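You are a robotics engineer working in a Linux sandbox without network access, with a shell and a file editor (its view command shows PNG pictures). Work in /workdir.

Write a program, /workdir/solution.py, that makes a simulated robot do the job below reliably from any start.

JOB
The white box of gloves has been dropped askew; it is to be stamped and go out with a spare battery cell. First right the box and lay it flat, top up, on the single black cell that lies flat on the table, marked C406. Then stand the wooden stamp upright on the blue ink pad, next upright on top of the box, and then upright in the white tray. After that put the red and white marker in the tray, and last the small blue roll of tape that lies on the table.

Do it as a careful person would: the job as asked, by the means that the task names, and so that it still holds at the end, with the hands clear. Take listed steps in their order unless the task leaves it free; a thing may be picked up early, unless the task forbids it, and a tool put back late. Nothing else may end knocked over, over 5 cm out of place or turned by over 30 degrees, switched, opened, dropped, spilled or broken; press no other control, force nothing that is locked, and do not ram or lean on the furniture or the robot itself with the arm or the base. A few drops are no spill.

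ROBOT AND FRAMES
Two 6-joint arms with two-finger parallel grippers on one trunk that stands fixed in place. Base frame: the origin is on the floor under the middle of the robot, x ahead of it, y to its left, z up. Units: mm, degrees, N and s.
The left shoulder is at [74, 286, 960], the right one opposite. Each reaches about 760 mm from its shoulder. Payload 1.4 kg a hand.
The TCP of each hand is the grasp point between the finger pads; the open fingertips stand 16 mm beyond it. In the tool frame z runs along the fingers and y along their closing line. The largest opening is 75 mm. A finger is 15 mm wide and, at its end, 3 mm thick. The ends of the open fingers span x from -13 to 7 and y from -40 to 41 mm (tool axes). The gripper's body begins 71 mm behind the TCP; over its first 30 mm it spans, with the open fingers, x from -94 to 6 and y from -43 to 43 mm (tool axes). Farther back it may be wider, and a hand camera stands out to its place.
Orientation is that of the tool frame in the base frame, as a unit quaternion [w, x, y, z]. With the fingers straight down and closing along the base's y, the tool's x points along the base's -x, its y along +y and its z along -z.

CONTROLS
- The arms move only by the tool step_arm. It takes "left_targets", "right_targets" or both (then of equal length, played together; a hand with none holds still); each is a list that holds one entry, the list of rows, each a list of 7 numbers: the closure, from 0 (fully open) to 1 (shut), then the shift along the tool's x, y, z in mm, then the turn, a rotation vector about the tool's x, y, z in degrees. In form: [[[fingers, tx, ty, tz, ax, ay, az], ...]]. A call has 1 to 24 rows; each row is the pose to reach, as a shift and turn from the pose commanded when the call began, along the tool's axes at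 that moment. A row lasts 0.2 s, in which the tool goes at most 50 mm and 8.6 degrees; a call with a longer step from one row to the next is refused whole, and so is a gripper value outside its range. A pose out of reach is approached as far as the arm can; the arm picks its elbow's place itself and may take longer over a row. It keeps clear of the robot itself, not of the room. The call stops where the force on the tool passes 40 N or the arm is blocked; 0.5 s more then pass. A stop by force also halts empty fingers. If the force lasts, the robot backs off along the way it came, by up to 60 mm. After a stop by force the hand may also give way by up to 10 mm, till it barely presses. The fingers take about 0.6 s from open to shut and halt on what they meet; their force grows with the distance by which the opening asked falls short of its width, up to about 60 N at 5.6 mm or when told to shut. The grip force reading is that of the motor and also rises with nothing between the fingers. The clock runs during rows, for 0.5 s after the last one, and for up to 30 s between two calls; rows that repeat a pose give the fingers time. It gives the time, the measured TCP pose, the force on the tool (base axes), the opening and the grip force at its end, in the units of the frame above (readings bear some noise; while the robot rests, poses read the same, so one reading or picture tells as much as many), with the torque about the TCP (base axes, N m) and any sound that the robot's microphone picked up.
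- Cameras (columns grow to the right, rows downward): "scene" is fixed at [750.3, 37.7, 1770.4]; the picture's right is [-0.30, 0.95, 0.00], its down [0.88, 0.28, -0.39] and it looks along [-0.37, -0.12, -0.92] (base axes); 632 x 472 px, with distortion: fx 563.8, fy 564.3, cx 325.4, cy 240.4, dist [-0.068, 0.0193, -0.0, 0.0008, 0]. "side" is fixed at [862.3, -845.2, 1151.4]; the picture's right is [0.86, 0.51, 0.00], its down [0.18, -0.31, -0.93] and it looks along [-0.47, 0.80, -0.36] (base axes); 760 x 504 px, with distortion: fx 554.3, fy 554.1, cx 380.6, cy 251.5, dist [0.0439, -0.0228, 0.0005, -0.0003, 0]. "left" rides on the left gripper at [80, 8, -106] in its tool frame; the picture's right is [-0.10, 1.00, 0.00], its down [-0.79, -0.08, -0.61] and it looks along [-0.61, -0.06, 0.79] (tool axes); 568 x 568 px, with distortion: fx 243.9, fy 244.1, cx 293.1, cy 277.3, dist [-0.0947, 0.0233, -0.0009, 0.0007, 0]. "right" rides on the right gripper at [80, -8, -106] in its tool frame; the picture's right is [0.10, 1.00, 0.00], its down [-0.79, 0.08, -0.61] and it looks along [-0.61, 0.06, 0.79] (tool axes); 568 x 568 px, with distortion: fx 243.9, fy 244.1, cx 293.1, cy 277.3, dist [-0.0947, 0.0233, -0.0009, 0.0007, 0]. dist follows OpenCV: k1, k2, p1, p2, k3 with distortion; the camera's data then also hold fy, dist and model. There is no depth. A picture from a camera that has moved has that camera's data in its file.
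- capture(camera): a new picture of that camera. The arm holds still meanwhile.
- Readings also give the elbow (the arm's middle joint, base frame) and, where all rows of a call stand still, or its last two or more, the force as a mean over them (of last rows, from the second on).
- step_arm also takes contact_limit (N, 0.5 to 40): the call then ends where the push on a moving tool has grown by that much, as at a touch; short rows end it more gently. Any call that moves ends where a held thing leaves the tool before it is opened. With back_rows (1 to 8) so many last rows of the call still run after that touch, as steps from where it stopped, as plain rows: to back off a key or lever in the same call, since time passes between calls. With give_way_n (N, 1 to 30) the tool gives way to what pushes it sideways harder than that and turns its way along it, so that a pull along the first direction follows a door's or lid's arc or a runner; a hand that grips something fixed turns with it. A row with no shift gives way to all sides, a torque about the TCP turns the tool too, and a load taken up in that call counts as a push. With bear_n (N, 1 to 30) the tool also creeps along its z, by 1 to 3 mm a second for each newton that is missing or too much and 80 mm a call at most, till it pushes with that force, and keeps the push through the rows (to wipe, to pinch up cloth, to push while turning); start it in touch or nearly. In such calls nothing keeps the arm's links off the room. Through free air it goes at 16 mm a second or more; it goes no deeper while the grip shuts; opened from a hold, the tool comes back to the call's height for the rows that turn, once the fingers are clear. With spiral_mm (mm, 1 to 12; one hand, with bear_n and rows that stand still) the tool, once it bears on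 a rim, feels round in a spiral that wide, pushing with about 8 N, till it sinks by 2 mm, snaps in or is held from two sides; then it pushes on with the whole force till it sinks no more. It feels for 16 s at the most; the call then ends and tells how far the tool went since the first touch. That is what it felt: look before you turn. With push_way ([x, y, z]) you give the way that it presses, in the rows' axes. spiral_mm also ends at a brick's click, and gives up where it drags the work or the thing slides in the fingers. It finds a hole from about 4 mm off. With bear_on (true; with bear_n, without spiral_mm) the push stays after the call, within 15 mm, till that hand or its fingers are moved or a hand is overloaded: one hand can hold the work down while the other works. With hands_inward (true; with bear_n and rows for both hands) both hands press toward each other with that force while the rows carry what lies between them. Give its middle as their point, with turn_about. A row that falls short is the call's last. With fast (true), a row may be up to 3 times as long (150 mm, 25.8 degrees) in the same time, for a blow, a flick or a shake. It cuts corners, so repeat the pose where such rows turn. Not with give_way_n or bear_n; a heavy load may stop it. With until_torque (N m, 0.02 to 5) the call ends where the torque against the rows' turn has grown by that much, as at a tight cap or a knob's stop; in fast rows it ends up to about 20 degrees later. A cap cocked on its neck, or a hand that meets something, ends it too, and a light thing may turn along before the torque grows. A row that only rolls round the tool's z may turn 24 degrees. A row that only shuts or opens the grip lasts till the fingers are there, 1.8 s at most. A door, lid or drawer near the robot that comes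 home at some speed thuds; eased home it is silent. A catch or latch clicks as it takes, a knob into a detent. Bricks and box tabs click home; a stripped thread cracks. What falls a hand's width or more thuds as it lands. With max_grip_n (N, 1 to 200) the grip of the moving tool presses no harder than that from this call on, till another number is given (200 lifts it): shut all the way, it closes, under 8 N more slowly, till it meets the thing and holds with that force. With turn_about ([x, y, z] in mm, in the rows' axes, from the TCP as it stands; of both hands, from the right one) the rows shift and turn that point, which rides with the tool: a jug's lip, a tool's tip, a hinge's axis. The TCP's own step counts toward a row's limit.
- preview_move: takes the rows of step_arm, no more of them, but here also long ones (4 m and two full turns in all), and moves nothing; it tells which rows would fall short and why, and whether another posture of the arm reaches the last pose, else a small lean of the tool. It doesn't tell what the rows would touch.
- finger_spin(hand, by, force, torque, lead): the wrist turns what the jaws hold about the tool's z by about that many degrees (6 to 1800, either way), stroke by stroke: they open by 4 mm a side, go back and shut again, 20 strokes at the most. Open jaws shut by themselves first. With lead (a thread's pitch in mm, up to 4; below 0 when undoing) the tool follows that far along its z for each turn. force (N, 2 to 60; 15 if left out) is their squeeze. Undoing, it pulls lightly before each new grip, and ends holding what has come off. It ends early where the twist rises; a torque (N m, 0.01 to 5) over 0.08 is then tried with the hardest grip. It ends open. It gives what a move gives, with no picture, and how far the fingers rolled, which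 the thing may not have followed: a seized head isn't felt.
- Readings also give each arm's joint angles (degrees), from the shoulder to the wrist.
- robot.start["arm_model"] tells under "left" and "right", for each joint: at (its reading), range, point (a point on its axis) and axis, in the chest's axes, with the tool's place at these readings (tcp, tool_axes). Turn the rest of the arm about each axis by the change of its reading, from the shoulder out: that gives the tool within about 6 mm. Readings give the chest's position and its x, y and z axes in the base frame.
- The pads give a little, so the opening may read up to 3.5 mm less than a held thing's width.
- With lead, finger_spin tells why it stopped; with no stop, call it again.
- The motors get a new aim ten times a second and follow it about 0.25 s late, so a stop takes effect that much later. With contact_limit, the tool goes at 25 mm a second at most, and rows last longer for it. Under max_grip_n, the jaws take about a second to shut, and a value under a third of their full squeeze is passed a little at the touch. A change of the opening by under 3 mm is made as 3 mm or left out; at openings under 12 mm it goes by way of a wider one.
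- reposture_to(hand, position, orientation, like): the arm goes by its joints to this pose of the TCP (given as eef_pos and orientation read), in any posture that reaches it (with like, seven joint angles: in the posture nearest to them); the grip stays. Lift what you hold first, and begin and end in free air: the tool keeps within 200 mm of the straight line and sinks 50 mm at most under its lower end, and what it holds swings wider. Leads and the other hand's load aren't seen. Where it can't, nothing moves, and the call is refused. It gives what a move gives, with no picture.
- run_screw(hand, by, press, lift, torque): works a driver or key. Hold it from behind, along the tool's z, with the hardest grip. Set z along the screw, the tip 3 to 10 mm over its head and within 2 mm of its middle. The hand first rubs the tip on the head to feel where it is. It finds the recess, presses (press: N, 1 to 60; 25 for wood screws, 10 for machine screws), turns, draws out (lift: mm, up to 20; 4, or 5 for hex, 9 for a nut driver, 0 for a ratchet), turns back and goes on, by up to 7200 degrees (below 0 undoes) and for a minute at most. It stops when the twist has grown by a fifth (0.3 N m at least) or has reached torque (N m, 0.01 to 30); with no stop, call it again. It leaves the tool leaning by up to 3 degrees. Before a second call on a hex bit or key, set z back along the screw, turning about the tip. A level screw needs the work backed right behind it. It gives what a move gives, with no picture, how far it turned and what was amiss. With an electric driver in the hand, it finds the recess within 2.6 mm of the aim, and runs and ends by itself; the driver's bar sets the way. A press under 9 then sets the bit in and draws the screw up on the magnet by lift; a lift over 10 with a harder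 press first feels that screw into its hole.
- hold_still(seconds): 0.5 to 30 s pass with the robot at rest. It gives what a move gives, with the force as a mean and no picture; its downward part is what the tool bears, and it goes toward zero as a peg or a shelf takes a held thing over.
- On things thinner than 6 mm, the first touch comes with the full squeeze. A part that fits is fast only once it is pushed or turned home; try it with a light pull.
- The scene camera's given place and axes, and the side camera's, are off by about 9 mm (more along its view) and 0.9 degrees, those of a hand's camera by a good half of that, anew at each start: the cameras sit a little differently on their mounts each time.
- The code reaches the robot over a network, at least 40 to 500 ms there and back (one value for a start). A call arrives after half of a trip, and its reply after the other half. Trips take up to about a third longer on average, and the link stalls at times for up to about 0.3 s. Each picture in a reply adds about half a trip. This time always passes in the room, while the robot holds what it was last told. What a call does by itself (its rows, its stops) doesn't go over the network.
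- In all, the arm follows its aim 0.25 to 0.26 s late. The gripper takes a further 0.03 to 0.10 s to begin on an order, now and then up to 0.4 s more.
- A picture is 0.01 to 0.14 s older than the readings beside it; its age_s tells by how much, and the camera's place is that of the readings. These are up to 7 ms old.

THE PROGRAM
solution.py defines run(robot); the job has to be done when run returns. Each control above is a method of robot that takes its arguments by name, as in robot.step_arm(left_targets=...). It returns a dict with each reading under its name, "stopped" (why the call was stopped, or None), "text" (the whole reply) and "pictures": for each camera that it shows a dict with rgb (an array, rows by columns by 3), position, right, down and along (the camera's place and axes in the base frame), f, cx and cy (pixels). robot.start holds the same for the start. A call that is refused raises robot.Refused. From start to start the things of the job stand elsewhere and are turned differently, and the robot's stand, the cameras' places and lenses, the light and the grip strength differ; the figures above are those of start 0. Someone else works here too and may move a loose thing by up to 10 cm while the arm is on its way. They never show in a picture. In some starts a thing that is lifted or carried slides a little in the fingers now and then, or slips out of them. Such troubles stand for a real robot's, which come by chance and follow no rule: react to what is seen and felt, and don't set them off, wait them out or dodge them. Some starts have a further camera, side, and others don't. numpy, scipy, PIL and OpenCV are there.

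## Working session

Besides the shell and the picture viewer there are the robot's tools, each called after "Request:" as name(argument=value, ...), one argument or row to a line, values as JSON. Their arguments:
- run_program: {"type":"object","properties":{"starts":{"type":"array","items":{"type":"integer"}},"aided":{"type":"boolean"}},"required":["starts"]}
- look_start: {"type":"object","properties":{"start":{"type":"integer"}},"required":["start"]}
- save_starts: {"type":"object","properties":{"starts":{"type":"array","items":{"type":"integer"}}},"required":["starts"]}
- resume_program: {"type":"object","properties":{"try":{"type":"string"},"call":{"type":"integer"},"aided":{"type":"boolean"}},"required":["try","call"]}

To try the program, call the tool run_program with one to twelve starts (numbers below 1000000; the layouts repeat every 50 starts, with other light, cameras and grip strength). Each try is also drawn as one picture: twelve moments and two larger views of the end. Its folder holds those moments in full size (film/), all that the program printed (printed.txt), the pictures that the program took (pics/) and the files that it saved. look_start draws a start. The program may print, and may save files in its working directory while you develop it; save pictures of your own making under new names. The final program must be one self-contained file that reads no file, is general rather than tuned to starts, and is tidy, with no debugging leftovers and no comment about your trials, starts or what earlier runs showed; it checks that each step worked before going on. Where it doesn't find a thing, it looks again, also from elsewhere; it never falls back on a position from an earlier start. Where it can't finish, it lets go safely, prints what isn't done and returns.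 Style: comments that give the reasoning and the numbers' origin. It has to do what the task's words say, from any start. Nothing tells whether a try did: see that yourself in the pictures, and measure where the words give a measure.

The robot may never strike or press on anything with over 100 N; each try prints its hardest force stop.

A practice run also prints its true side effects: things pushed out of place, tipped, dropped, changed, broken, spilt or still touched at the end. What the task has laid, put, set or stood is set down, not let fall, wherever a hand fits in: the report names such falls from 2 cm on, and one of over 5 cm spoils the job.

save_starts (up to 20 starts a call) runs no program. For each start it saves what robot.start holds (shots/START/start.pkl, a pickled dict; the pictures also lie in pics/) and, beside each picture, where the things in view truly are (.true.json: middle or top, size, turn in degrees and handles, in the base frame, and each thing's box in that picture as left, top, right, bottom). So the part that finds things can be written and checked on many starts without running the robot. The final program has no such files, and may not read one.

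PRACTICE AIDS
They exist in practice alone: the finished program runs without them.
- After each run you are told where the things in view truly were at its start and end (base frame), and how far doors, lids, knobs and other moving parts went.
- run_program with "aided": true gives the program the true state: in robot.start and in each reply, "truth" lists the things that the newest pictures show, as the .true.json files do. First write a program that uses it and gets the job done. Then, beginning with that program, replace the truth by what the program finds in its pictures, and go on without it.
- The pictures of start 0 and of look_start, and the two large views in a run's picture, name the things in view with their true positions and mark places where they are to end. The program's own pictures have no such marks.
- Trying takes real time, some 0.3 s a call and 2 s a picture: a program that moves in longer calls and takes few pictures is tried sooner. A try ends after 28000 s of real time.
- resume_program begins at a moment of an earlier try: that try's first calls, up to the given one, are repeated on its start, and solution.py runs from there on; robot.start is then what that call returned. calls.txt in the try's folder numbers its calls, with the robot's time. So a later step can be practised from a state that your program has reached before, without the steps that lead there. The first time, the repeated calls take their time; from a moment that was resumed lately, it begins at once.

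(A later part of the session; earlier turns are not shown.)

```bash
cd /workdir; cat src/p1_geo.py
```

```text
"""Lays the box of gloves on the cell, stamps it, and clears the stamp, marker and tape into the tray.

The things are known by shape and colour, and their outlines are fitted to the pictures.
One Kalman filter holds their poses together with the errors of the cameras and of the arms'
readings, so every picture also teaches where the fingers truly are.  Grasps, set-downs and
ways are chosen by trying many of them against a model of the hand and of the table's things.

Units are mm and degrees.  A pose is a 4 x 4 matrix; most functions take whole arrays of them.
"""
import itertools

import cv2
import numpy as np
from scipy.spatial import ConvexHull
from scipy.spatial.transform import Rotation

X, Y, Z = np.eye(3)


# ---------------------------------------------------------------- poses

def shift(p):
    p = np.asarray(p, float)
    T = np.zeros(p.shape[:-1] + (4, 4)) + np.eye(4)
    T[..., :3, 3] = p
    return T


def turn(axis, degrees=1.):
    """The turn by the rotation vector axis * degrees (Rodrigues' formula)."""
    v = np.radians(np.asarray(axis, float) * np.asarray(degrees, float)[..., None])
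    a = np.linalg.norm(v, axis=-1)[..., None, None] / np.pi
    K = np.cross(np.eye(3), v[..., None, :])
    T = shift(0 * v)
    T[..., :3, :3] += np.sinc(a) * K + np.sinc(a / 2) ** 2 / 2 * (K @ K)
    return T


def inverse(T):
    out = shift(-(T[..., None, :3, 3] @ T[..., :3, :3])[..., 0, :])
    out[..., :3, :3] = np.swapaxes(T[..., :3, :3], -1, -2)
    return out


def carry(T, points):
    """Points given in the frame T, in T's parent frame."""
    return points @ np.swapaxes(T[..., :3, :3], -1, -2) + T[..., None, :3, 3]


def nudge(T, step):
    """T shifted by step[:3] and turned about its own origin by step[3:], both in the parent's axes."""
    step = np.asarray(step, float)
    out = turn(step[..., 3:]) @ T
    out[..., :3, 3] = T[..., :3, 3] + step[..., :3]
    return out


def between(A, B):
    """The step for which nudge(A, step) is B."""
    return np.r_[B[:3, 3] - A[:3, 3], Rotation.from_matrix(B[:3, :3] @ A[:3, :3].T).as_rotvec(degrees=True)]


def length(v):
    return np.linalg.norm(v, axis=-1)


def unit(v):
    return v / np.maximum(length(v), 1e-9)[..., None]


def grid(*axes):
    """Every combination of the axes' values, one in a row."""
    return np.array(list(itertools.product(*axes)), float)


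def heading(T):
    return np.degrees(np.arctan2(T[..., 1, 0], T[..., 0, 0]))


def lean(T):
    """The angle between the frame's z and the vertical."""
    return np.degrees(np.arccos(np.clip(T[..., 2, 2], -1, 1)))


# ---------------------------------------------------------------- the arms

# The links and joint ranges are those of robot.start["arm_model"]; the left arm mirrors the right.
SIDE = {'right': 1, 'left': -1}
UPPER_ARM, FOREARM, WRIST_LINK = 264., np.hypot(245, 60), 74.
ELBOW_OFFSET = np.degrees(np.arctan2(60, 245))
TCP_FROM_WRIST = np.array([44., 0, 166.3])
JOINT_MIN = np.array([-148., -88, 2, -88, 2, -118])
JOINT_MAX = np.array([173., 118, 175, 88, 178, 118])
# How the joints' readings trail their aims: degrees for friction, and for each millimetre of the box's lever.
FRICTION = np.array([.25, .8, .25, .3, .3, .35])
SOFTNESS = np.array([0, .0031, .0032, .024, .021, .025])
AHEAD = turn(Y, 90)     # fingers pointing ahead, closing along y, camera below


def arm_base(side):
    return np.array([60., -300. * side, 960.])


def forward(side, q):
    """The tool's pose at joint angles q, and the shoulder, elbow and two wrist points."""
    q = np.moveaxis(np.asarray(q, float), -1, 0)
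    swivel = turn(Z, side * q[0])
    points = [arm_base(side) + 20 * swivel[..., :3, 0]]
    for link, angle in ((UPPER_ARM, q[1]), (FOREARM, q[1] + q[2] - ELBOW_OFFSET), (WRIST_LINK, q[1] + q[2] + q[3])):
        angle = np.radians(angle)[..., None]
        points.append(points[-1] + link * (swivel[..., :3, 0] * np.sin(angle) + Z * np.cos(angle)))
    wrist = swivel @ turn(Y, q[1] + q[2] + q[3] - 90) @ turn(Z, side * (90 - q[4])) @ turn(X, side * q[5])
    return shift(points[-1]) @ wrist @ AHEAD @ shift(TCP_FROM_WRIST), points


def joints_for(side, T):
    """The joint angles for the tool pose T; a pose too far away comes out with the elbow straight."""
    wrist = T[..., :3, 3] - T[..., :3, :3] @ TCP_FROM_WRIST - arm_base(side)
    swivel = np.degrees(np.arctan2(wrist[..., 1], wrist[..., 0]))
    M = turn(Z, -swivel) @ T @ AHEAD.T
    pitch = np.arctan2(-M[..., 2, 0], M[..., 0, 0])
    out = length(wrist[..., :2]) - 20 - WRIST_LINK * np.cos(pitch)
    up = wrist[..., 2] + WRIST_LINK * np.sin(pitch)
    bend = np.arccos(np.clip((out ** 2 + up ** 2 - UPPER_ARM ** 2 - FOREARM ** 2) / (2 * UPPER_ARM * FOREARM), -1, 1))
    shoulder = np.degrees(np.arctan2(out, up) - np.arctan2(FOREARM * np.sin(bend), UPPER_ARM + FOREARM * np.cos(bend)))
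    elbow = np.degrees(bend) + ELBOW_OFFSET
    yaw = np.degrees(np.arcsin(np.clip(M[..., 1, 0], -1, 1)))
    roll = np.degrees(np.arctan2(-M[..., 1, 2], M[..., 1, 1]))
    return np.stack([side * swivel, shoulder, elbow, np.degrees(pitch) + 90 - shoulder - elbow,
                     90 - side * yaw, side * roll], -1)


def joint_room(q):
    """Degrees to the nearest joint limit.  The last 14 degrees of elbow bend give only 4 mm of
    reach, so they don't count, and the rest counts half."""
    return np.minimum(np.minimum(q - JOINT_MIN, JOINT_MAX - q).min(-1), (q[..., 2] - ELBOW_OFFSET - 14) / 2)


def raised(side, q, height):
    """The joint angles for the tool that much higher, and drawn in as far as it takes to keep the elbow bent."""
    inward = -np.arange(0, 200, 5)[:, None] * turn(Z, side * q[0])[:3, 0]
    higher = joints_for(side, shift(height * Z + inward) @ forward(side, q)[0])
    return np.clip(higher[np.argmax(higher[:, 2] > min(q[2], 40) - 1)], JOINT_MIN + 3, JOINT_MAX - 3)


def bending(side, q, hold):
    """The degrees by which the box's weight pulls the joints down; `hold` is the tool's pose in its frame."""
    boxes = forward(side, q[..., None, :] + np.eye(7, 6, -1))[0] @ inverse(hold)[..., None, :, :]
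    heights = (boxes @ [0, 0, 33, 1])[..., 2]
    return SOFTNESS * np.degrees(heights[..., :1] - heights[..., 1:])


def tool_pose(hand, reply):
    """The TCP's pose as a reply reads it."""
    T = shift(reply[hand + '_eef_pos'])
    T[:3, :3] = Rotation.from_quat(np.roll(reply[hand + '_orientation'], -1)).as_matrix()
    return T


# A finger is a pointed plate with a straight edge at x = 8.  Rows: z, the x of its slanting edge,
# its thickness; measured in the hand cameras' pictures.
FINGER = np.array([[16.5, 5, .5], [13.8, -1, 1.2], [10.3, -7.5, 2.5], [-.4, -17.5, 4.3], [-13, -24.7, 6.5],
                   [-32, -37.5, 14.5], [-41, -50, 18.5], [-52, -80, 23.3], [-58, -94, 23.5], [-70, -94, 24]])


def _finger_points():
    """Points on a finger's edges and across its back, so close that no corner passes between them."""
    along = np.r_[0, np.cumsum(length(np.diff(FINGER[:, :2], axis=0)))]
    points = []
    for z, edge, thick in np.array([np.interp(np.linspace(0, along[-1], 21), along, c) for c in FINGER.T]).T:
        points += [(edge, 0, z), (8, 0, z)] + [(x, thick, z) for x in np.linspace(edge, 8, int((8 - edge) / 22) + 2)]
    return np.array(points)


FINGER_POINTS = _finger_points()


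def arm_balls(side, q):
    """Balls (centres, radii) that cover the gripper's body, its motor and camera, the wrist and the arm."""
    T, (shoulder, elbow, wrist, last) = forward(side, q)
    body = np.vstack([np.c_[grid((-80, -56, -32, -8), (-29, 0, 29), [-86]), np.full(12, 17)],
                      [(-44, 0, z, 32) for z in (-112, -135, -158, -180)], [(-82, y, -107, 20) for y in (-8, 8)],
                      [(x, -8 * side, -118, 9) for x in (0, 16, 32, 48, 64)], [(88, -8 * side, -116, 19)]])
    across = turn(Z, side * np.asarray(q)[..., 0])[..., :3, 1]
    motor = np.cross(unit(last - wrist), across)      # the wrist's yaw motor stands out this way
    arm = [last + 62 * motor, (last + wrist) / 2 + 20 * motor, wrist]
    arm += [a + (b - a) * k for a, b in ((wrist, elbow), (elbow, shoulder)) for k in np.arange(1, 7) / 6]
    return np.concatenate([carry(T, body[:, :3]), np.stack(arm, -2)], -2), np.r_[body[:, 3], np.full(len(arm), 39)]


# ---------------------------------------------------------------- shapes

# What sets an outline's inside off from its outside.  MAYBE is added to it where the outline may be missing.
WOOD, RED, BLUE, LIGHT, DARK, ANY, WHITE, NO_WOOD, NO_BLUE, MAYBE = range(10)


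def cuboid(xs, ys, zs):
    return grid(xs, ys, zs)


def lathe(profile, sides=16):
    """Corner points of a round body about z; the profile lists (z, radius)."""
    a = np.arange(sides) * 2 * np.pi / sides
    return np.vstack([np.c_[r * np.cos(a), r * np.sin(a), np.full(sides, z)] for z, r in profile])


class Solid:
    """A convex body: its corners and the planes that bound it."""

    def __init__(self, corners):
        self.corners = np.asarray(corners, float)
        self.planes = np.unique(ConvexHull(self.corners).equations.round(4), axis=0)

    def entry(self, eye, points):
        """At which fraction of the way from the eye to each point the ray enters (inf: it misses)."""
        height = self.planes[:, :3] @ eye + self.planes[:, 3]
        sink = (eye - points) @ self.planes[:, :3].T
        t = height / np.where(abs(sink) < 1e-9, 1e-9, sink)
        enter, leave = np.where(sink > -1e-9, t, 0).max(1), np.where(sink > -1e-9, np.inf, t).min(1)
        return np.where(enter < leave, enter, np.inf)


def outline(corners, tone, face=None):
    """Samples, at most 5 mm apart, along the edges of a convex body.

    A sample shows when exactly one of the two planes beside it faces the camera, that is on the
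    silhouette.  With a face (given by its normal) only that face's edges are taken, and they show
    whenever it does.  Columns: point, direction, both planes, length, tone.
    """
    corners = np.asarray(corners, float)
    hull = ConvexHull(corners)
    rows = []
    for i, k in np.ndindex(hull.neighbors.shape):
        j = hull.neighbors[i, k]
        one, other = hull.equations[i], hull.equations[j]
        if one[:3] @ other[:3] > .9999 or (j < i if face is None else one[:3] @ face < .99):
            continue
        a, b = corners[np.delete(hull.simplices[i], k)]
        n = int(np.ceil(length(b - a) / 5))
        rows += [np.r_[a + (b - a) * (m + .5) / n, unit(np.cross(one[:3], other[:3])), one,
                       other if face is None else [0, 0, 0, -1], length(b - a) / n, tone] for m in range(n)]
    return np.array(rows)


class Shape:
    """A kind of thing: solids to keep clear of, and outlines to look for.  Its origin is the middle of its foot.

    period: the turn about the vertical after which it looks the same.
    plain: all of one colour, so that no edge shows where it overlaps itself.
    pitch: how closely a search has to try it; thin lines need a fine one.
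    falls: the turns into the other ways in which it can lie or lean.
    twins: the steps to other poses in which much of it looks the same.
    """

    def __init__(self, solids, outlines, period=180, plain=False, pitch=12, falls=(), twins=()):
        self.solids = [Solid(s) for s in solids]
        self.corners = np.vstack(solids)
        self.edges = np.vstack(outlines)
        self.period, self.plain, self.pitch = period, plain, pitch
        self.rests, self.twins = [np.eye(4)], [np.eye(4), *twins]
        for T in falls:
            low, high = (limit(carry(T, self.corners), 0) for limit in (np.min, np.max))
            self.rests.append(shift(-np.r_[(low + high)[:2] / 2, low[2]]) @ T)


def _shapes():
    """The sizes are the things' own, taken from close pictures."""
    box = cuboid((-107, 107), (-61, 61), (0, 66))
    label = cuboid((-95.5, 95.5), (-61, 61), (13, 52.6))      # printed on one of its long sides
    cell = cuboid((-91, 91), (-58, 58), (0, 45))       # its terminals stand 6 mm out of one long side
    tray = cuboid((-100, 100), (-75, 75), (0, 40))
    walls = [cuboid((-100, 100), (s * 70, s * 75), (0, 40)) for s in (-1, 1)]
    walls += [cuboid((s * 95, s * 100), (-75, 75), (0, 40)) for s in (-1, 1)]
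    # The pad's origin is under the ink; its open lid lies flat on the +y side.
    ink, case, lid = (cuboid((-51, 51), (-32, 32), (0, 14.5)), cuboid((-54, 54), (-35.5, 36), (0, 16)),
                      cuboid((-54, 54), (36, 108), (0, 9)))
    foot = cuboid((-30.4, 30.4), (-14.2, 14.2), (6, 16))     # the wood less its rounded edges; the rubber is under it
    wood, sticker = outline(foot, WOOD), cuboid((-25.2, 25.2), (-16, 16), (5.6, 15))      # on one of its long sides
    wood[(wood[:, 2] < 7) & (abs(wood[:, 0]) < 25), 15] += MAYBE
    neck = lathe([(16, 8.4), (37, 6.8)], 12)
    knob = lathe([(37, 6.8), (55, 13.8), (60.5, 15.4), (69, 14.4), (74.5, 9), (78, 1.5)], 18)
    cap, barrel, plug = (carry(shift(8.8 * Z) @ turn(Y, 90), lathe([(a, r), (b, r)], 14))
                         for a, b, r in ((20, 66.8, 8.6), (-60.2, 18.7, 8.6), (-68.1, -60.2, 8.3)))
    tape, core = lathe([(0, 31), (19, 31)], 24), lathe([(0, 20.5), (19, 20.5)], 24)
    # The console is found by its red stop button and the end of the panel around it; the rest is seldom in view.
    button, panel = lathe([(69, 16), (75, 17), (78, 15)]), outline(cuboid((-51, 90), (-29, 319), (0, 42)), LIGHT, Z)
    console = [cuboid((-54, 93), (-33, 323), (0, 42)), cuboid((-18, 70), (-47, -33), (0, 6)),
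               lathe([(42, 21), (79, 21)], 8), cuboid((-20, 25), (35, 300), (42, 72))]
    return {
        'box': Shape([box], [outline(box, WHITE, Z), outline(box, ANY)]
                     + [outline(label, MAYBE + DARK, face) for face in (Y, -Y)],
                     falls=turn([Y, Y, X + Y, X - Y, X, X], [14, 21, 15, 15, 24, 36])),     # off the cell or the tray
        'pad': Shape([case, lid], [outline(ink, BLUE, Z), outline(np.vstack([case, lid]), DARK)], 360),
        'stamp': Shape([foot, neck, knob], [outline(neck, WOOD), outline(knob, WOOD), wood]
                       + [outline(sticker, MAYBE + NO_WOOD, face) for face in (Y, -Y)], plain=True,
                       falls=[turn(X, 90), turn(Y, 106)]),
        'marker': Shape([cap, barrel, plug], [outline(cap, RED), outline(barrel, LIGHT), outline(plug, RED)], 360,
                        falls=[turn(Y, 20), turn(Y, -20)],        # with one end on the tray's rim
                        twins=[shift(-41.5 * X) @ turn(Z, 180)]),       # end for end, about the barrel's middle
        'tape': Shape([tape], [outline(tape, BLUE), outline(core, NO_BLUE, Z)], 1, falls=turn(Y, [35, 60, 90])),
        'console': Shape(console, [outline(button, RED), panel[panel[:, 1] < 60]], 1),
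        'cell': Shape([cell * [1, 1.09, 1]], [outline(cell, DARK), outline(cell, MAYBE + DARK, Z)]),
        'tray': Shape(walls, [outline(tray, LIGHT, Z), outline(tray * [.965, .952, 1], MAYBE + DARK, Z)], pitch=5),
    }


def _finger_shape(sign):
    """A finger, with its origin on its inner face level with the TCP; in parts, as its back is hollow."""
    parts = [np.array([(x, sign * y, z) for z, edge, thick in rows for x, y in ((8, 0), (8, thick), (edge, 0))])
             for rows in (FINGER[:5], FINGER[4:6], FINGER[5:8], FINGER[7:])]
    edges = np.vstack([outline(part, DARK) for part in parts[:2]])
    return Shape(parts, [edges[abs(edges[:, 5]) > .4]], plain=True)     # only the edges that run along it


TABLE_Z = 720.
SHAPES = _shapes()
THINGS = list(SHAPES)
FINGERS = [(hand, sign) for hand in SIDE for sign in (-1, 1)]
PALM = Solid(cuboid((-94, 9), (-45, 45), (-101, -59)))      # the gripper's body with the fingers' slides
SHAPES.update({finger: _finger_shape(finger[1]) for finger in FINGERS})
# The console is bolted to the table, so the table's near right corner and the cell fixture with its hoses
# have their places in its frame.
TABLE_CORNER = np.array([-305, -850])
FIXTURE = [Solid(cuboid((190, 600), (-1100, -530), (0, 85))), Solid(cuboid((240, 600), (-1100, -440), (0, 330))),
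           Solid(cuboid((285, 600), (-440, -340), (0, 330)))]
# What a thing may come to rest on besides the table: half the length and width of the surface, and its height.
RESTS_ON = {'box': {'tray': (100, 75, 40), 'cell': (91, 58, 45)},
            'stamp': {'tray': (100, 75, 3), 'pad': (55, 36, 14), 'cell': (91, 58, 45), 'box': (107, 61, 66)},
            'marker': {'tray': (100, 75, 3)}, 'tape': {'tray': (100, 75, 3)}}
SMALL = ['stamp', 'marker', 'tape']


def rest_height(name, goal):
    return 0 if goal == 'free spot' else RESTS_ON[name][goal][2]
```

```bash
cd /workdir; cat src/p2_see.py
```

```text
# ---------------------------------------------------------------- pictures

def camera_pose(picture):
    T = shift(picture['position'])
    u, _, v = np.linalg.svd(np.array([picture['right'], picture['down'], picture['along']], float).T)
    T[:3, :3] = u @ v
    return T


class Picture:
    """A camera's picture as maps of how wooden, red, blue, light and dark each spot is."""

    def __init__(self, camera, data):
        self.camera = camera
        self.given = camera_pose(data)
        self.focal = np.array([data['f'], data.get('fy', data['f'])])
        self.centre = np.array([data['cx'], data['cy']])
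        self.lens = np.asarray(data.get('dist', np.zeros(5)), float)
        self.size = np.array(data['rgb'].shape[1::-1])
        # Logarithms turn light and colour cast into offsets.  Most of any view is grey, so the
        # median colour is the cast.  The 10 added keeps the grain of dark spots down.
        r, g, b = np.moveaxis(np.log(cv2.GaussianBlur(data['rgb'].astype('f4'), (0, 0), .7) + 10), 2, 0)
        warm, cold, light = r - g - np.median(r - g), b - g - np.median(b - g), (r + g + b) / 3
        colours = [np.minimum(-cold, 3 * warm + .2), warm + cold - .1, np.minimum(cold - warm, 4 * cold + .1)]
        white = np.exp(2 * (light - np.percentile(light, 99.5)))       # stresses the brightest things
        colours = np.maximum(colours, 0)
        self.maps = {0: np.stack([*colours, light, -light, light, white, -colours[WOOD], -colours[BLUE]])}

    def project(self, points):
        """Pixels of points given in the camera's frame."""
        xy = points[..., :2] / np.maximum(points[..., 2:], 1)
        rr = np.minimum((xy ** 2).sum(-1, keepdims=True), 6)
        k1, k2, p1, p2, k3 = self.lens
        xy = xy * (1 + rr * (k1 + rr * (k2 + rr * k3)) + 2 * (xy @ [p2, p1])[..., None]) + rr * [p2, p1]
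        return xy * self.focal + self.centre

    def shows(self, pixels, border=4):
        return ((pixels > border) & (pixels < self.size - 1 - border)).all(-1)

    def contrast(self, pixels, normals, tone, reach):
        """0 to 1: how clearly the tone is stronger at `reach` pixels inside an outline than outside."""
        blur = int(reach / 2)
        if blur not in self.maps:
            self.maps[blur] = np.stack([cv2.GaussianBlur(m, (0, 0), blur) for m in self.maps[0]])
        inside, outside = (np.clip(pixels + s * reach * normals + .5, 0, self.size - 1).astype(int) for s in (-1, 1))
        maps, tone = self.maps[blur], tone % MAYBE
        step = maps[tone, inside[..., 1], inside[..., 0]] - maps[tone, outside[..., 1], outside[..., 0]]
        return np.tanh(np.where(tone == ANY, abs(step) / 2, np.maximum(step, 0)) / .35)

    def nearest_edges(self, pixels, normals, tone, reach):
        """For each outline sample, the pixels along its normal to the best edge within reach, and that edge's
        clearness from 0 (there is none) to 1."""
        along = np.arange(-reach - 1.5, reach + 1.6, .5)
        u, v = np.moveaxis(pixels[:, None] + along[:, None] * normals[:, None], 2, 0).astype('f4')
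        profile = np.zeros(u.shape)
        for t in np.unique(tone):
            profile[tone == t] = cv2.remap(self.maps[0][t % MAYBE], u[tone == t], v[tone == t], cv2.INTER_CUBIC,
                                           borderMode=cv2.BORDER_REPLICATE)
        drop = profile[:, :-4] - profile[:, 4:]
        drop = np.where((tone == ANY)[:, None], abs(drop), drop)
        before, here, after, along = drop[:, :-2], drop[:, 1:-1], drop[:, 2:], along[3:-3]
        # 0.06 is about three times the grain of the noisiest camera.
        merit = np.where((here > .06) & (here >= before) & (here >= after),
                         np.minimum(here, .4) * np.exp(-.5 * (along / reach) ** 2), 0)
        best = np.arange(len(merit)), merit.argmax(1)
        fine = (before - after)[best] / np.minimum((before + after - 2 * here)[best], -1e-6) / 4
        return np.where(merit[best] > 0, along[best[1]] + fine, 0), (merit[best] > 0) * np.minimum(here[best] / .15, 1)


class Outline:
    """Outline samples of a shape as a camera would see them, for one pose or many (in the camera's frame)."""

    def __init__(self, picture, edges, T):
        eye = inverse(T)[..., :, 3]
        self.points, self.tone = edges[:, :3], edges[:, 15].astype(int)
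        seen = carry(T, self.points)
        self.pixels = picture.project(seen)
        tangent = picture.project(carry(T, self.points + edges[:, 3:6])) - self.pixels
        # Which of the two planes faces the camera tells on which side of the edge the outside is.
        self.sense = 1. * (eye @ edges[:, 6:10].T > 0) - (eye @ edges[:, 10:14].T > 0)
        stretch = length(tangent) + 1e-9
        self.normals = tangent[..., ::-1] * [-1, 1] * (self.sense / stretch)[..., None]
        self.span = abs(self.sense) * edges[:, 14] * stretch      # pixels of edge that a sample stands for
        self.framed = picture.shows(self.pixels) & (seen[..., 2] > 40)


# ---------------------------------------------------------------- what is where

# Standard deviations, as steps for nudge() where they have six entries.
FIXED_CAMERA_ERROR = [7, 7, 14, .9, .9, .9]       # the brief: 9 mm, more along the view, and 0.9 degrees
MOUNT_ERROR = [3.5, 3.5, 7, .4, .4, .4]              # a good half of that for the hands' cameras
JOINT_ERROR = [.7, .7, .7, 3, 3, 3]               # the wrist's joints make most of the hand's 2 to 6 degrees
BASE_ERROR = [5, 5, 5]
POSTURE_ERROR = np.array([2.5, 2.5, 2.5, .6, .6, .6])   # what these leave over; it is new after 30 degrees of travel
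LOADED_ERROR = np.array([4, 4, 6, 2, 2, 1])        # the same with the box's weight bending the arm
LYING = [12, 12, .5, .3, .3, 8]                   # a thing that rests on something level
BOLTED = [12, 12, .5, .3, .3, 1.5]                # the console is square with the table, which the robot faces
LOOSE = [12, 12, 10, 6, 6, 8]                     # a thing that may lean
JUST_SET_DOWN = [4, 4, 1, .5, .5, 3]              # opening fingers may push it a little
GRIPPED = [1.5, 1, 1.5, 2, 2, 1.5]                # in the tool's frame, just after the fingers have shut
SLID = np.array([6, 1.5, 6, 2, 8, 2])             # a thing can slide and pivot between the pads
CREEP = [.4, .4, 0, 0, 0, .2]                     # allowed from picture to picture, so that no fit is final
FOUND, SURE = .58, .75                            # shares of an outline on its edges; clutter gives up to 0.5
WORK_AREA = ((230, 800), (-520, 560))             # x and y of the table as far as the arms reach


def scattered(shape, poses, scores, distance):
    """The best 20 poses in their order, without those whose middle is within this distance of a better one's."""
    middles, kept = carry(poses, shape.corners.mean(0)[None])[:, 0], []
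    for k in np.argsort(-scores)[:600]:
        if len(kept) < 20 and (length(middles[kept] - middles[k]) > distance).all():
            kept.append(k)
    return poses[kept]


class World:
    """A Kalman filter over the things' poses and the errors of cameras and arms.

    self.x holds all corrections and self.P their covariance.  Methods that take x accept a stack
    of them, which gives the derivatives in one call.
    """

    def __init__(self, start):
        errors = {name: LYING for name in THINGS}
        errors['scene'] = FIXED_CAMERA_ERROR
        for hand in SIDE:
            errors.update({(hand, 'mount'): MOUNT_ERROR, (hand, 'joints'): JOINT_ERROR,
                           (hand, 'base'): BASE_ERROR, (hand, 'posture'): POSTURE_ERROR})
        ends = np.cumsum([len(e) for e in errors.values()])
        self.slot = {key: slice(end - len(errors[key]), end) for key, end in zip(errors, ends)}
        self.P = np.diag(np.concatenate(list(errors.values())) ** 2.)
        self.x = np.zeros(len(self.P))
        self.anchor = {}    # thing -> the pose that its correction applies to; in the tool's frame while it is held
        self.holder = {}    # thing -> hand
        self.trust = dict.fromkeys(THINGS, 0.)      # how well the last pictures bore a thing's pose out, as a support
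        self.troubles = []  # (hand, tool pose) of the grasps and set-downs that went wrong
        self.free_spot = None       # the pose of the place on the table that is chosen for putting a thing aside
        self.mount = {hand: inverse(tool_pose(hand, start)) @ camera_pose(start['pictures'][hand]) for hand in SIDE}
        self.q = {hand: joints_for(SIDE[hand], tool_pose(hand, start)) for hand in SIDE}
        self.opening = {hand: start[hand + '_grip_width'] for hand in SIDE}
        self.random = np.random.default_rng(0)

    # -- the state

    def read(self, reply):
        for hand in SIDE:
            self.arm_at(hand, tool_pose(hand, reply))
            self.opening[hand] = reply[hand + '_grip_width']

    def arm_at(self, hand, T):
        q = joints_for(SIDE[hand], T)
        error = LOADED_ERROR if self.holder.get('box') == hand else POSTURE_ERROR
        self.fade((hand, 'posture'), error, np.exp(-length(q - self.q[hand]) / 30))
        self.q[hand] = q

    def fade(self, key, error, keep=0.):
        """Forgets a correction, all but the share `keep`."""
        s = self.slot[key]
        self.x[s] *= keep
        self.P[s] *= keep
        self.P[:, s] *= keep
        self.P[s, s] += np.diag(np.square(error) * (1 - keep ** 2))

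    def loosen(self, key, error):
        self.P[self.slot[key], self.slot[key]] += np.diag(np.square(error))

    def put(self, name, T, error=None, holder=None):
        """Takes the thing to be at T, give or take the error, and to be in that hand or in none."""
        self.holder[name] = holder
        self.anchor[name] = inverse(self.tool(holder)) @ T if holder else T
        self.fade(name, error or (BOLTED if name == 'console' else LYING if lean(T) < 3 else LOOSE))

    def part(self, key, x):
        return (self.x if x is None else x)[..., self.slot[key]]

    def tool(self, hand, x=None):
        """Where the tool truly is."""
        T = forward(SIDE[hand], self.q[hand] + self.part((hand, 'joints'), x))[0]
        return nudge(shift(self.part((hand, 'base'), x)) @ T, self.part((hand, 'posture'), x))

    def reading_for(self, hand, T, here=False):
        """The joint readings that bring the tool truly to T; `here` if T is close to where it is now."""
        if here:
            T = nudge(T, -self.part((hand, 'posture'), None))
        return joints_for(SIDE[hand], shift(-self.part((hand, 'base'), None)) @ T) - self.part((hand, 'joints'), None)

    def pose(self, name, x=None):
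        if name == 'free spot':
            return self.free_spot
        if name in FINGERS:
            hand, sign = name
            return self.tool(hand, x) @ shift(sign * self.opening[hand] / 2 * Y)
        if self.holder[name]:
            return self.tool(self.holder[name], x) @ nudge(np.eye(4), self.part(name, x)) @ self.anchor[name]
        return nudge(self.anchor[name], self.part(name, x))

    def camera(self, picture, x=None):
        hand = picture.camera
        if hand in SIDE:
            return self.tool(hand, x) @ self.mount[hand] @ nudge(np.eye(4), self.part((hand, 'mount'), x))
        return picture.given @ nudge(np.eye(4), self.part(picture.camera, x))

    def lying(self):
        return [name for name in self.anchor if not self.holder[name]]

    def balls(self, hand):
        centres, radii = arm_balls(SIDE[hand], self.q[hand] + self.part((hand, 'joints'), None))
        return centres + self.part((hand, 'base'), None), radii

    # -- fitting outlines

    def unhidden(self, name, eye, points, tone):
        """Which of the points just outside a thing's outline the eye sees past the robot and the things."""
        free = np.ones(len(points), bool)
        for other in list(self.anchor) + FINGERS:
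            local = carry(inverse(self.pose(other)), np.vstack([eye, points]))
            for solid in SHAPES[other].solids if other != name or SHAPES[name].plain else ():
                entry = solid.entry(local[0], local[1:])
                if other == name:
                    free &= np.isinf(entry) | (tone == MAYBE + NO_WOOD)
                else:
                    free &= (1 - entry) * length(points - eye) < 4
        rays = unit(points - eye)
        for hand in SIDE:
            local = carry(inverse(self.tool(hand)), np.vstack([eye, points]))
            free &= PALM.entry(local[0], local[1:]) > 1
            centres, radii = self.balls(hand)
            depth = rays @ (centres - eye).T
            miss = length(centres - eye) ** 2 - depth ** 2
            free &= ~((miss < radii ** 2) & (depth > 2 * radii) & (depth < length(points - eye)[:, None])).any(1)
        return free

    def visible_edges(self, picture, name):
        camera, T, shape = self.camera(picture), self.pose(name), SHAPES[name]
        view = Outline(picture, shape.edges, inverse(camera) @ T)
        keep = np.flatnonzero((view.span > 0) & view.framed)
        points, eye = carry(T, view.points[keep]), camera[:3, 3]
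        # An edge needs a free view of a few pixels beside it.
        outward = unit(np.cross(points - eye, shape.edges[keep, 3:6] @ T[:3, :3].T)) * view.sense[keep, None]
        pixel = outward * length(points - eye)[:, None] / picture.focal[0]
        free = [self.unhidden(name, eye, points + gap * pixel, view.tone[keep]) for gap in (.4, 2.5)]
        return shape.edges[keep[np.all(free, 0)]]

    def linearise(self, picture, edges):
        """Pixels, normals, tones and spans of the samples, and their pixels' derivatives by the state."""
        trials = self.x + np.vstack([0 * self.x, .01 * np.eye(len(self.x))])
        into_camera = inverse(self.camera(picture, trials))
        columns = []
        for name, rows in edges.items():
            T = into_camera @ self.pose(name, trials)
            view = Outline(picture, rows, T[0])
            pixels = picture.project(carry(T, view.points))
            columns.append((view.pixels, view.normals, view.tone, view.span,
                            np.moveaxis(pixels[1:] - pixels[0], 0, 2) / .01))
        return [np.concatenate(c) for c in zip(*columns)]

    def coarse_fit(self, picture, edges):
        """Brings the outlines within a few pixels of their edges: a cross-entropy search over the
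        eight directions in which the state's uncertainty moves them most."""
        pixels, normals, tone, span, J = self.linearise(picture, edges)
        some = self.random.choice(len(span), 250, p=np.sqrt(span) / np.sqrt(span).sum())
        pixels, normals, tone, J = pixels[some], normals[some], tone[some], J[some]
        root = np.linalg.cholesky(self.P)
        ways = root @ np.linalg.svd((J @ root).reshape(-1, len(root)), full_matrices=False)[2][:8].T
        mean, spread = np.zeros(8), 1.4 ** 2 * np.eye(8)
        for _ in range(12):
            trials = self.random.multivariate_normal(mean, spread, 700)
            moved = np.moveaxis(J @ ways @ trials.T, 2, 0)
            scatter = np.median(length(moved - moved.mean(0)))
            if scatter < 1.2:
                break
            score = picture.contrast(pixels + moved, normals, tone, np.clip(scatter / 2, 2, 8)).mean(1)
            best = trials[np.argsort(.002 * (trials ** 2).sum(1) - score)[:30]]
            mean, spread = best.mean(0), .8 * np.cov(best.T) + .15 * spread
        self.x = self.x + ways @ mean

    def fit(self, picture, names, start=None):
        """Updates the state from the outlines of these things, beginning at `start` or with a coarse search.

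        For each thing of which enough is in view it gives the support, that is the share of the
        outline which lies on an edge of the right tone, and the outline's length in pixels.
        """
        prior = self.x
        self.x = prior if start is None else start
        for reach in (None, 5, 3, 2, 2) if start is None else (3, 2, 2):
            if reach != 2:
                edges = {name: self.visible_edges(picture, name) for name in names}
                edges = {name: rows for name, rows in edges.items() if len(rows) > 7}
            if not edges:
                self.x = prior
                return {}, {}
            if reach is None:
                self.coarse_fit(picture, edges)
                continue
            pixels, normals, tone, span, J = self.linearise(picture, edges)
            J = np.einsum('nk,nkp->np', normals, J)
            offset, clear = picture.nearest_edges(pixels, normals, tone, reach)
            origin = self.x
            for _ in range(4):
                # Neighbouring samples err alike: 30 pixels of edge count as one measurement, good to 0.7 pixels.
                miss = offset - J @ (self.x - origin)
                weight = clear * span / 30 / .7 ** 2 / (1 + (miss / (reach / 3)) ** 2)
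                gain = np.eye(len(prior)) + self.P @ J.T @ (weight[:, None] * J)
                self.x = prior + np.linalg.solve(gain, self.P @ J.T @ (weight * (offset + J @ (origin - prior))))
        P = np.linalg.solve(gain, self.P)
        self.P = (P + P.T) / 2
        owner = np.repeat(np.arange(len(edges)), [len(rows) for rows in edges.values()])
        hit = span * clear * (abs(miss) < 1.5)
        spans, hits = np.bincount(owner, np.where(tone >= MAYBE, hit, span)), np.bincount(owner, hit)
        kept = [(name, k) for k, name in enumerate(edges) if spans[k] > 40]
        return {name: hits[k] / spans[k] for name, k in kept}, {name: spans[k] for name, k in kept}

    # -- searching

    def floor_under(self, name, places):
        """The height on which a thing would rest at these places (x, y)."""
        z = np.full(len(places), TABLE_Z)
        for other, (a, b, top) in RESTS_ON.get(name, {}).items():
            if other in self.lying():
                T = self.pose(other)
                z = np.maximum(z, (abs((places - T[:2, 3]) @ T[:2, :2]) < (a, b)).all(1) * (T[2, 3] + top))
        return z

    def mask_for(self, picture, name):
        """The pixels that belong to the robot and to other things, except those that this one may rest on."""
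        into_camera = inverse(self.camera(picture))
        others = [key for key in list(self.anchor) + FINGERS if key != name and key not in RESTS_ON.get(name, ())]
        bodies = [carry(self.pose(key), solid.corners) for key in others for solid in SHAPES[key].solids]
        ball = lathe([(-.9, .5), (0, 1.05), (.9, .5)], 8)
        bodies += [centre + radius * ball for hand in SIDE for centre, radius in zip(*self.balls(hand))]
        masked = np.zeros(picture.size[::-1], 'u1')
        for corners in bodies:
            seen = carry(into_camera, corners)
            if seen[:, 2].min() > 20:
                cv2.fillConvexPoly(masked, cv2.convexHull(picture.project(seen).round().astype('i4')), 1)
        return cv2.dilate(masked, np.ones((7, 7), 'u1')) > 0

    def likeness(self, picture, edges, poses, reach, masked):
        """0 to 1 for each pose: how well the outline would fit the picture there."""
        into_camera, scores = inverse(self.camera(picture)), []
        for batch in np.array_split(poses, len(poses) // 300 + 1):
            view = Outline(picture, edges, into_camera @ batch)
            u, v = np.moveaxis(np.clip(view.pixels, 0, picture.size - 1).astype(int), 2, 0)
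            open_span = view.span * view.framed * ~masked[v, u]
            seen = (open_span * picture.contrast(view.pixels, view.normals, view.tone, reach)).sum(1)
            # A part that can't be seen counts a third as much as one that is missing.
            scores.append(seen / ((2 * open_span.sum(1) + view.span.sum(1)) / 3 + 1e-6))
        return np.concatenate(scores)

    def search(self, picture, name, near, radius, rest):
        """Up to three poses that fit, the best first; anywhere on the table or within the radius of a place.
        `rest` is the way in which the thing is taken to lie."""
        shape, into_camera, masked = SHAPES[name], inverse(self.camera(picture)), self.mask_for(picture, name)
        places = grid(*(np.arange(low, high, shape.pitch) for low, high in WORK_AREA))
        if near is not None:
            places = places[length(places - near[:2]) < radius]
        if name != 'console' and 'console' in self.anchor:
            local = places - self.pose('console')[:2, 3]
            # The fixture's blue hoses, which hang out of it a little, can look like the tape.
            taken = [((local > solid.corners[0, :2] - 25) & (local < solid.corners[-1, :2] + 25)).all(1)
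                     for solid in FIXTURE]
            places = places[(local > TABLE_CORNER).all(1) & ~np.any(taken, 0)]
        places = np.c_[places, self.floor_under(name, places)]
        middles = carry(into_camera, places + [0, 0, shape.edges[0, 2]])
        pixels = picture.project(middles)
        keep = picture.shows(pixels, -20) & (middles[:, 2] > 60)
        if not keep.any():
            return []
        scale = picture.focal[0] / np.median(middles[keep, 2])      # pixels for a millimetre
        tone = int(shape.edges[0, 15])
        if tone in (WOOD, RED, BLUE):
            # Only places with the thing's own colour close by are worth trying.
            away = cv2.distanceTransform(((picture.maps[0][tone] < .2) | masked).astype('u1'), cv2.DIST_L2, 3)
            u, v = np.clip(pixels, 0, picture.size - 1).astype(int).T
            keep &= away[v, u] * middles[:, 2] / picture.focal[0] < (35 if name in ('marker', 'stamp') else 25)
        if not keep.any():
            return []
        size = length(shape.edges[:, :2]).max()
        step = np.degrees(1.9 * shape.pitch / max(size, 45))
        period = 360 if lean(rest) else shape.period
        poses = (shift(places[keep])[:, None] @ turn(Z, np.arange(0, period, step)) @ rest).reshape(-1, 4, 4)
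        scores = self.likeness(picture, shape.edges[::len(shape.edges) // 50], poses,
                               np.clip(.7 * shape.pitch * scale, 1.5, 9), masked)
        # The best few are refined by ever smaller random steps.
        poses = scattered(shape, poses, scores, 1.5 * shape.pitch)
        for step in shape.pitch * np.array([.5, .35, .25, .15, .1]):
            spread = [step, step, 0, 0, 0, np.degrees(step / size) * (period > 1)]
            trials = nudge(poses[:, None], self.random.normal(size=(len(poses), 30, 6)) * spread)
            trials[:, 0] = poses
            scores = self.likeness(picture, shape.edges[::3], trials.reshape(-1, 4, 4), np.clip(step * scale, 1.5, 9),
                                   masked).reshape(len(poses), -1)
            poses, scores = trials[np.arange(len(poses)), scores.argmax(1)], scores.max(1)
        # Clutter scores about 0.2; so does the tray, as long as the box hides most of it.
        good = scores > (.15 if name == 'tray' else .28)
        return scattered(shape, poses[good], scores[good], 30)[:3]

    # -- taking in a picture

    def saved(self):
        return self.x.copy(), self.P.copy(), dict(self.anchor), dict(self.holder)

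    def restore(self, state):
        self.x, self.P, self.anchor, self.holder = state[0].copy(), state[1].copy(), dict(state[2]), dict(state[3])

    def best_fit(self, picture, names, least):
        """Fits several times if need be, as the coarse search can go astray, and gives the supports.
        The update is dropped unless the best support reaches `least`."""
        before = self.saved()
        best = -1, before, {}
        for attempt in range(6):
            support, spans = self.fit(picture, names)
            mean = np.average(list(support.values()), weights=np.sqrt(list(spans.values()))) if support else 0
            if mean > best[0]:
                best = mean, self.saved(), support
            self.restore(before)
            if best[0] > .75 - .04 * attempt or not support:
                break
        if max(best[2].values(), default=0) < least:
            return {}
        self.restore(best[1])
        return best[2]

    def try_out(self, picture, name, T):
        """The pose and the support that a thing gets if it is fitted from T on, or from a twin of T."""
        before, fits = self.saved(), []
        for twin in SHAPES[name].twins:
            self.put(name, T @ twin)
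            support = self.fit(picture, [name], self.x)[0].get(name, 0)
            # A short piece of outline fits anywhere.
            fits.append((self.pose(name), support if self.clearness(picture, name) > .3 else 0))
            self.restore(before)
        return max(fits, key=lambda fit: fit[1])

    def find(self, picture, name, old, everywhere):
        """A pose for the thing that fits clearly better than its old support, or None."""
        near, radius = (None, 0) if everywhere else (self.pose(name)[:3, 3], 50 if old > FOUND else 130)
        rests = SHAPES[name].rests
        if name == 'box' and 'tray' not in self.anchor:
            rests = [shift(40 * Z)]       # it was dropped onto the tray, which it mostly hides
        if name == 'tray' and everywhere:       # its thin outline would fit too many other edges
            if 'box' not in self.anchor:
                return None
            near, radius = (self.pose('tray')[:3, 3], 130) if name in self.anchor else (self.pose('box')[:3, 3], 70)
        best, needed = None, max(FOUND, old + .2)
        for rest in rests:
            for T in self.search(picture, name, near, radius, rest) if needed < .9 else ():
                T, support = self.try_out(picture, name, T)
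                # A later find is less likely, and a fallen thing has more freedom to fit, so they must fit better.
                if support > needed + .1 * (best is not None or lean(rest) > 0):
                    best, needed = T, support
        return best

    def clearness(self, picture, name):
        """The share of a thing's outline that is in view; a plain thing always hides a third of it itself."""
        T, shape = inverse(self.camera(picture)) @ self.pose(name), SHAPES[name]
        seen, whole = (Outline(picture, rows, T).span for rows in (self.visible_edges(picture, name), shape.edges))
        return seen.sum() / max(whole.sum(), 1) * (1.5 if shape.plain else 1)

    def exposed(self, picture, name, support):
        """Whether the view is so good that a bad fit means that the thing is not there.  A hand's camera
        sees far things too small and flat for that; from the scene camera even a glimpse fits by 0.4 or more."""
        far = length((self.camera(picture) - self.pose(name))[:3, 3]) > (700 if name in ('box', 'cell') else 420)
        if name == 'console' or far and picture.camera in SIDE:
            return False
        return self.clearness(picture, name) > (.25 if picture.camera == 'scene' and support < .4 else .55)

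    def follow(self, picture, name):
        """Fits a thing in a hand and gives its support.  It is taken to have slid only if that fits clearly better."""
        before, best = self.saved(), (-1, None)
        for share in (.05, 1, 2.5):
            self.restore(before)
            self.loosen(name, share * SLID)
            support = self.best_fit(picture, [name], .4).get(name, 0)
            if support > best[0] + .15:
                best = support, self.saved()
            if best[0] > SURE:
                break
        self.restore(best[1])
        return best[0]

    def observe(self, picture, seek=()):
        """Updates everything from one picture, and gives the support of each thing in view.

        A thing that doesn't fit is searched for around its old place, since someone may have moved
        it; the things in `seek` are searched for on the whole table.
        """
        hand = picture.camera
        if hand in SIDE:
            # The picture's own pose is newer than the last reading: the arm may have been settling.
            self.arm_at(hand, picture.given @ inverse(self.mount[hand]))
            self.best_fit(picture, [(hand, -1), (hand, 1)], .5)
        for name in self.lying():
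            self.loosen(name, CREEP)
        before = self.saved()
        support = self.best_fit(picture, self.lying(), .65)
        exposed = [name for name in support if self.exposed(picture, name, support[name])]
        moved = {}
        # Where nothing fits a hand's picture, it is not known where its camera is.
        for name in THINGS if support or hand not in SIDE else ():
            old = max(support.get(name, 0), 0 if name in exposed else self.trust[name])
            if not self.holder.get(name) and old < SURE and (name in seek or name in exposed):
                T = self.find(picture, name, old, name in seek)
                if T is not None:
                    moved[name] = T
                    self.put(name, T)
        misfits = [name for name, share in support.items() if share < .4 and name not in moved]
        if moved or misfits:
            # The wrong outlines may have pulled at the rest, so the picture is taken in anew without them.
            fitted = self.x
            self.restore(before)
            for name, T in moved.items():
                self.put(name, T)
            support.update(self.fit(picture, [name for name in self.lying() if name not in misfits], fitted)[0])
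        for name, share in support.items():
            # A glimpse of an outline changes the trust in its place less than a full view.
            if name in moved:
                self.trust[name] = share
            elif name in exposed or share > self.trust[name]:
                self.trust[name] += min(self.clearness(picture, name), .8) * (share - self.trust[name])
        for name in self.anchor:
            if self.holder[name]:
                support[name] = self.follow(picture, name)
        return support
```

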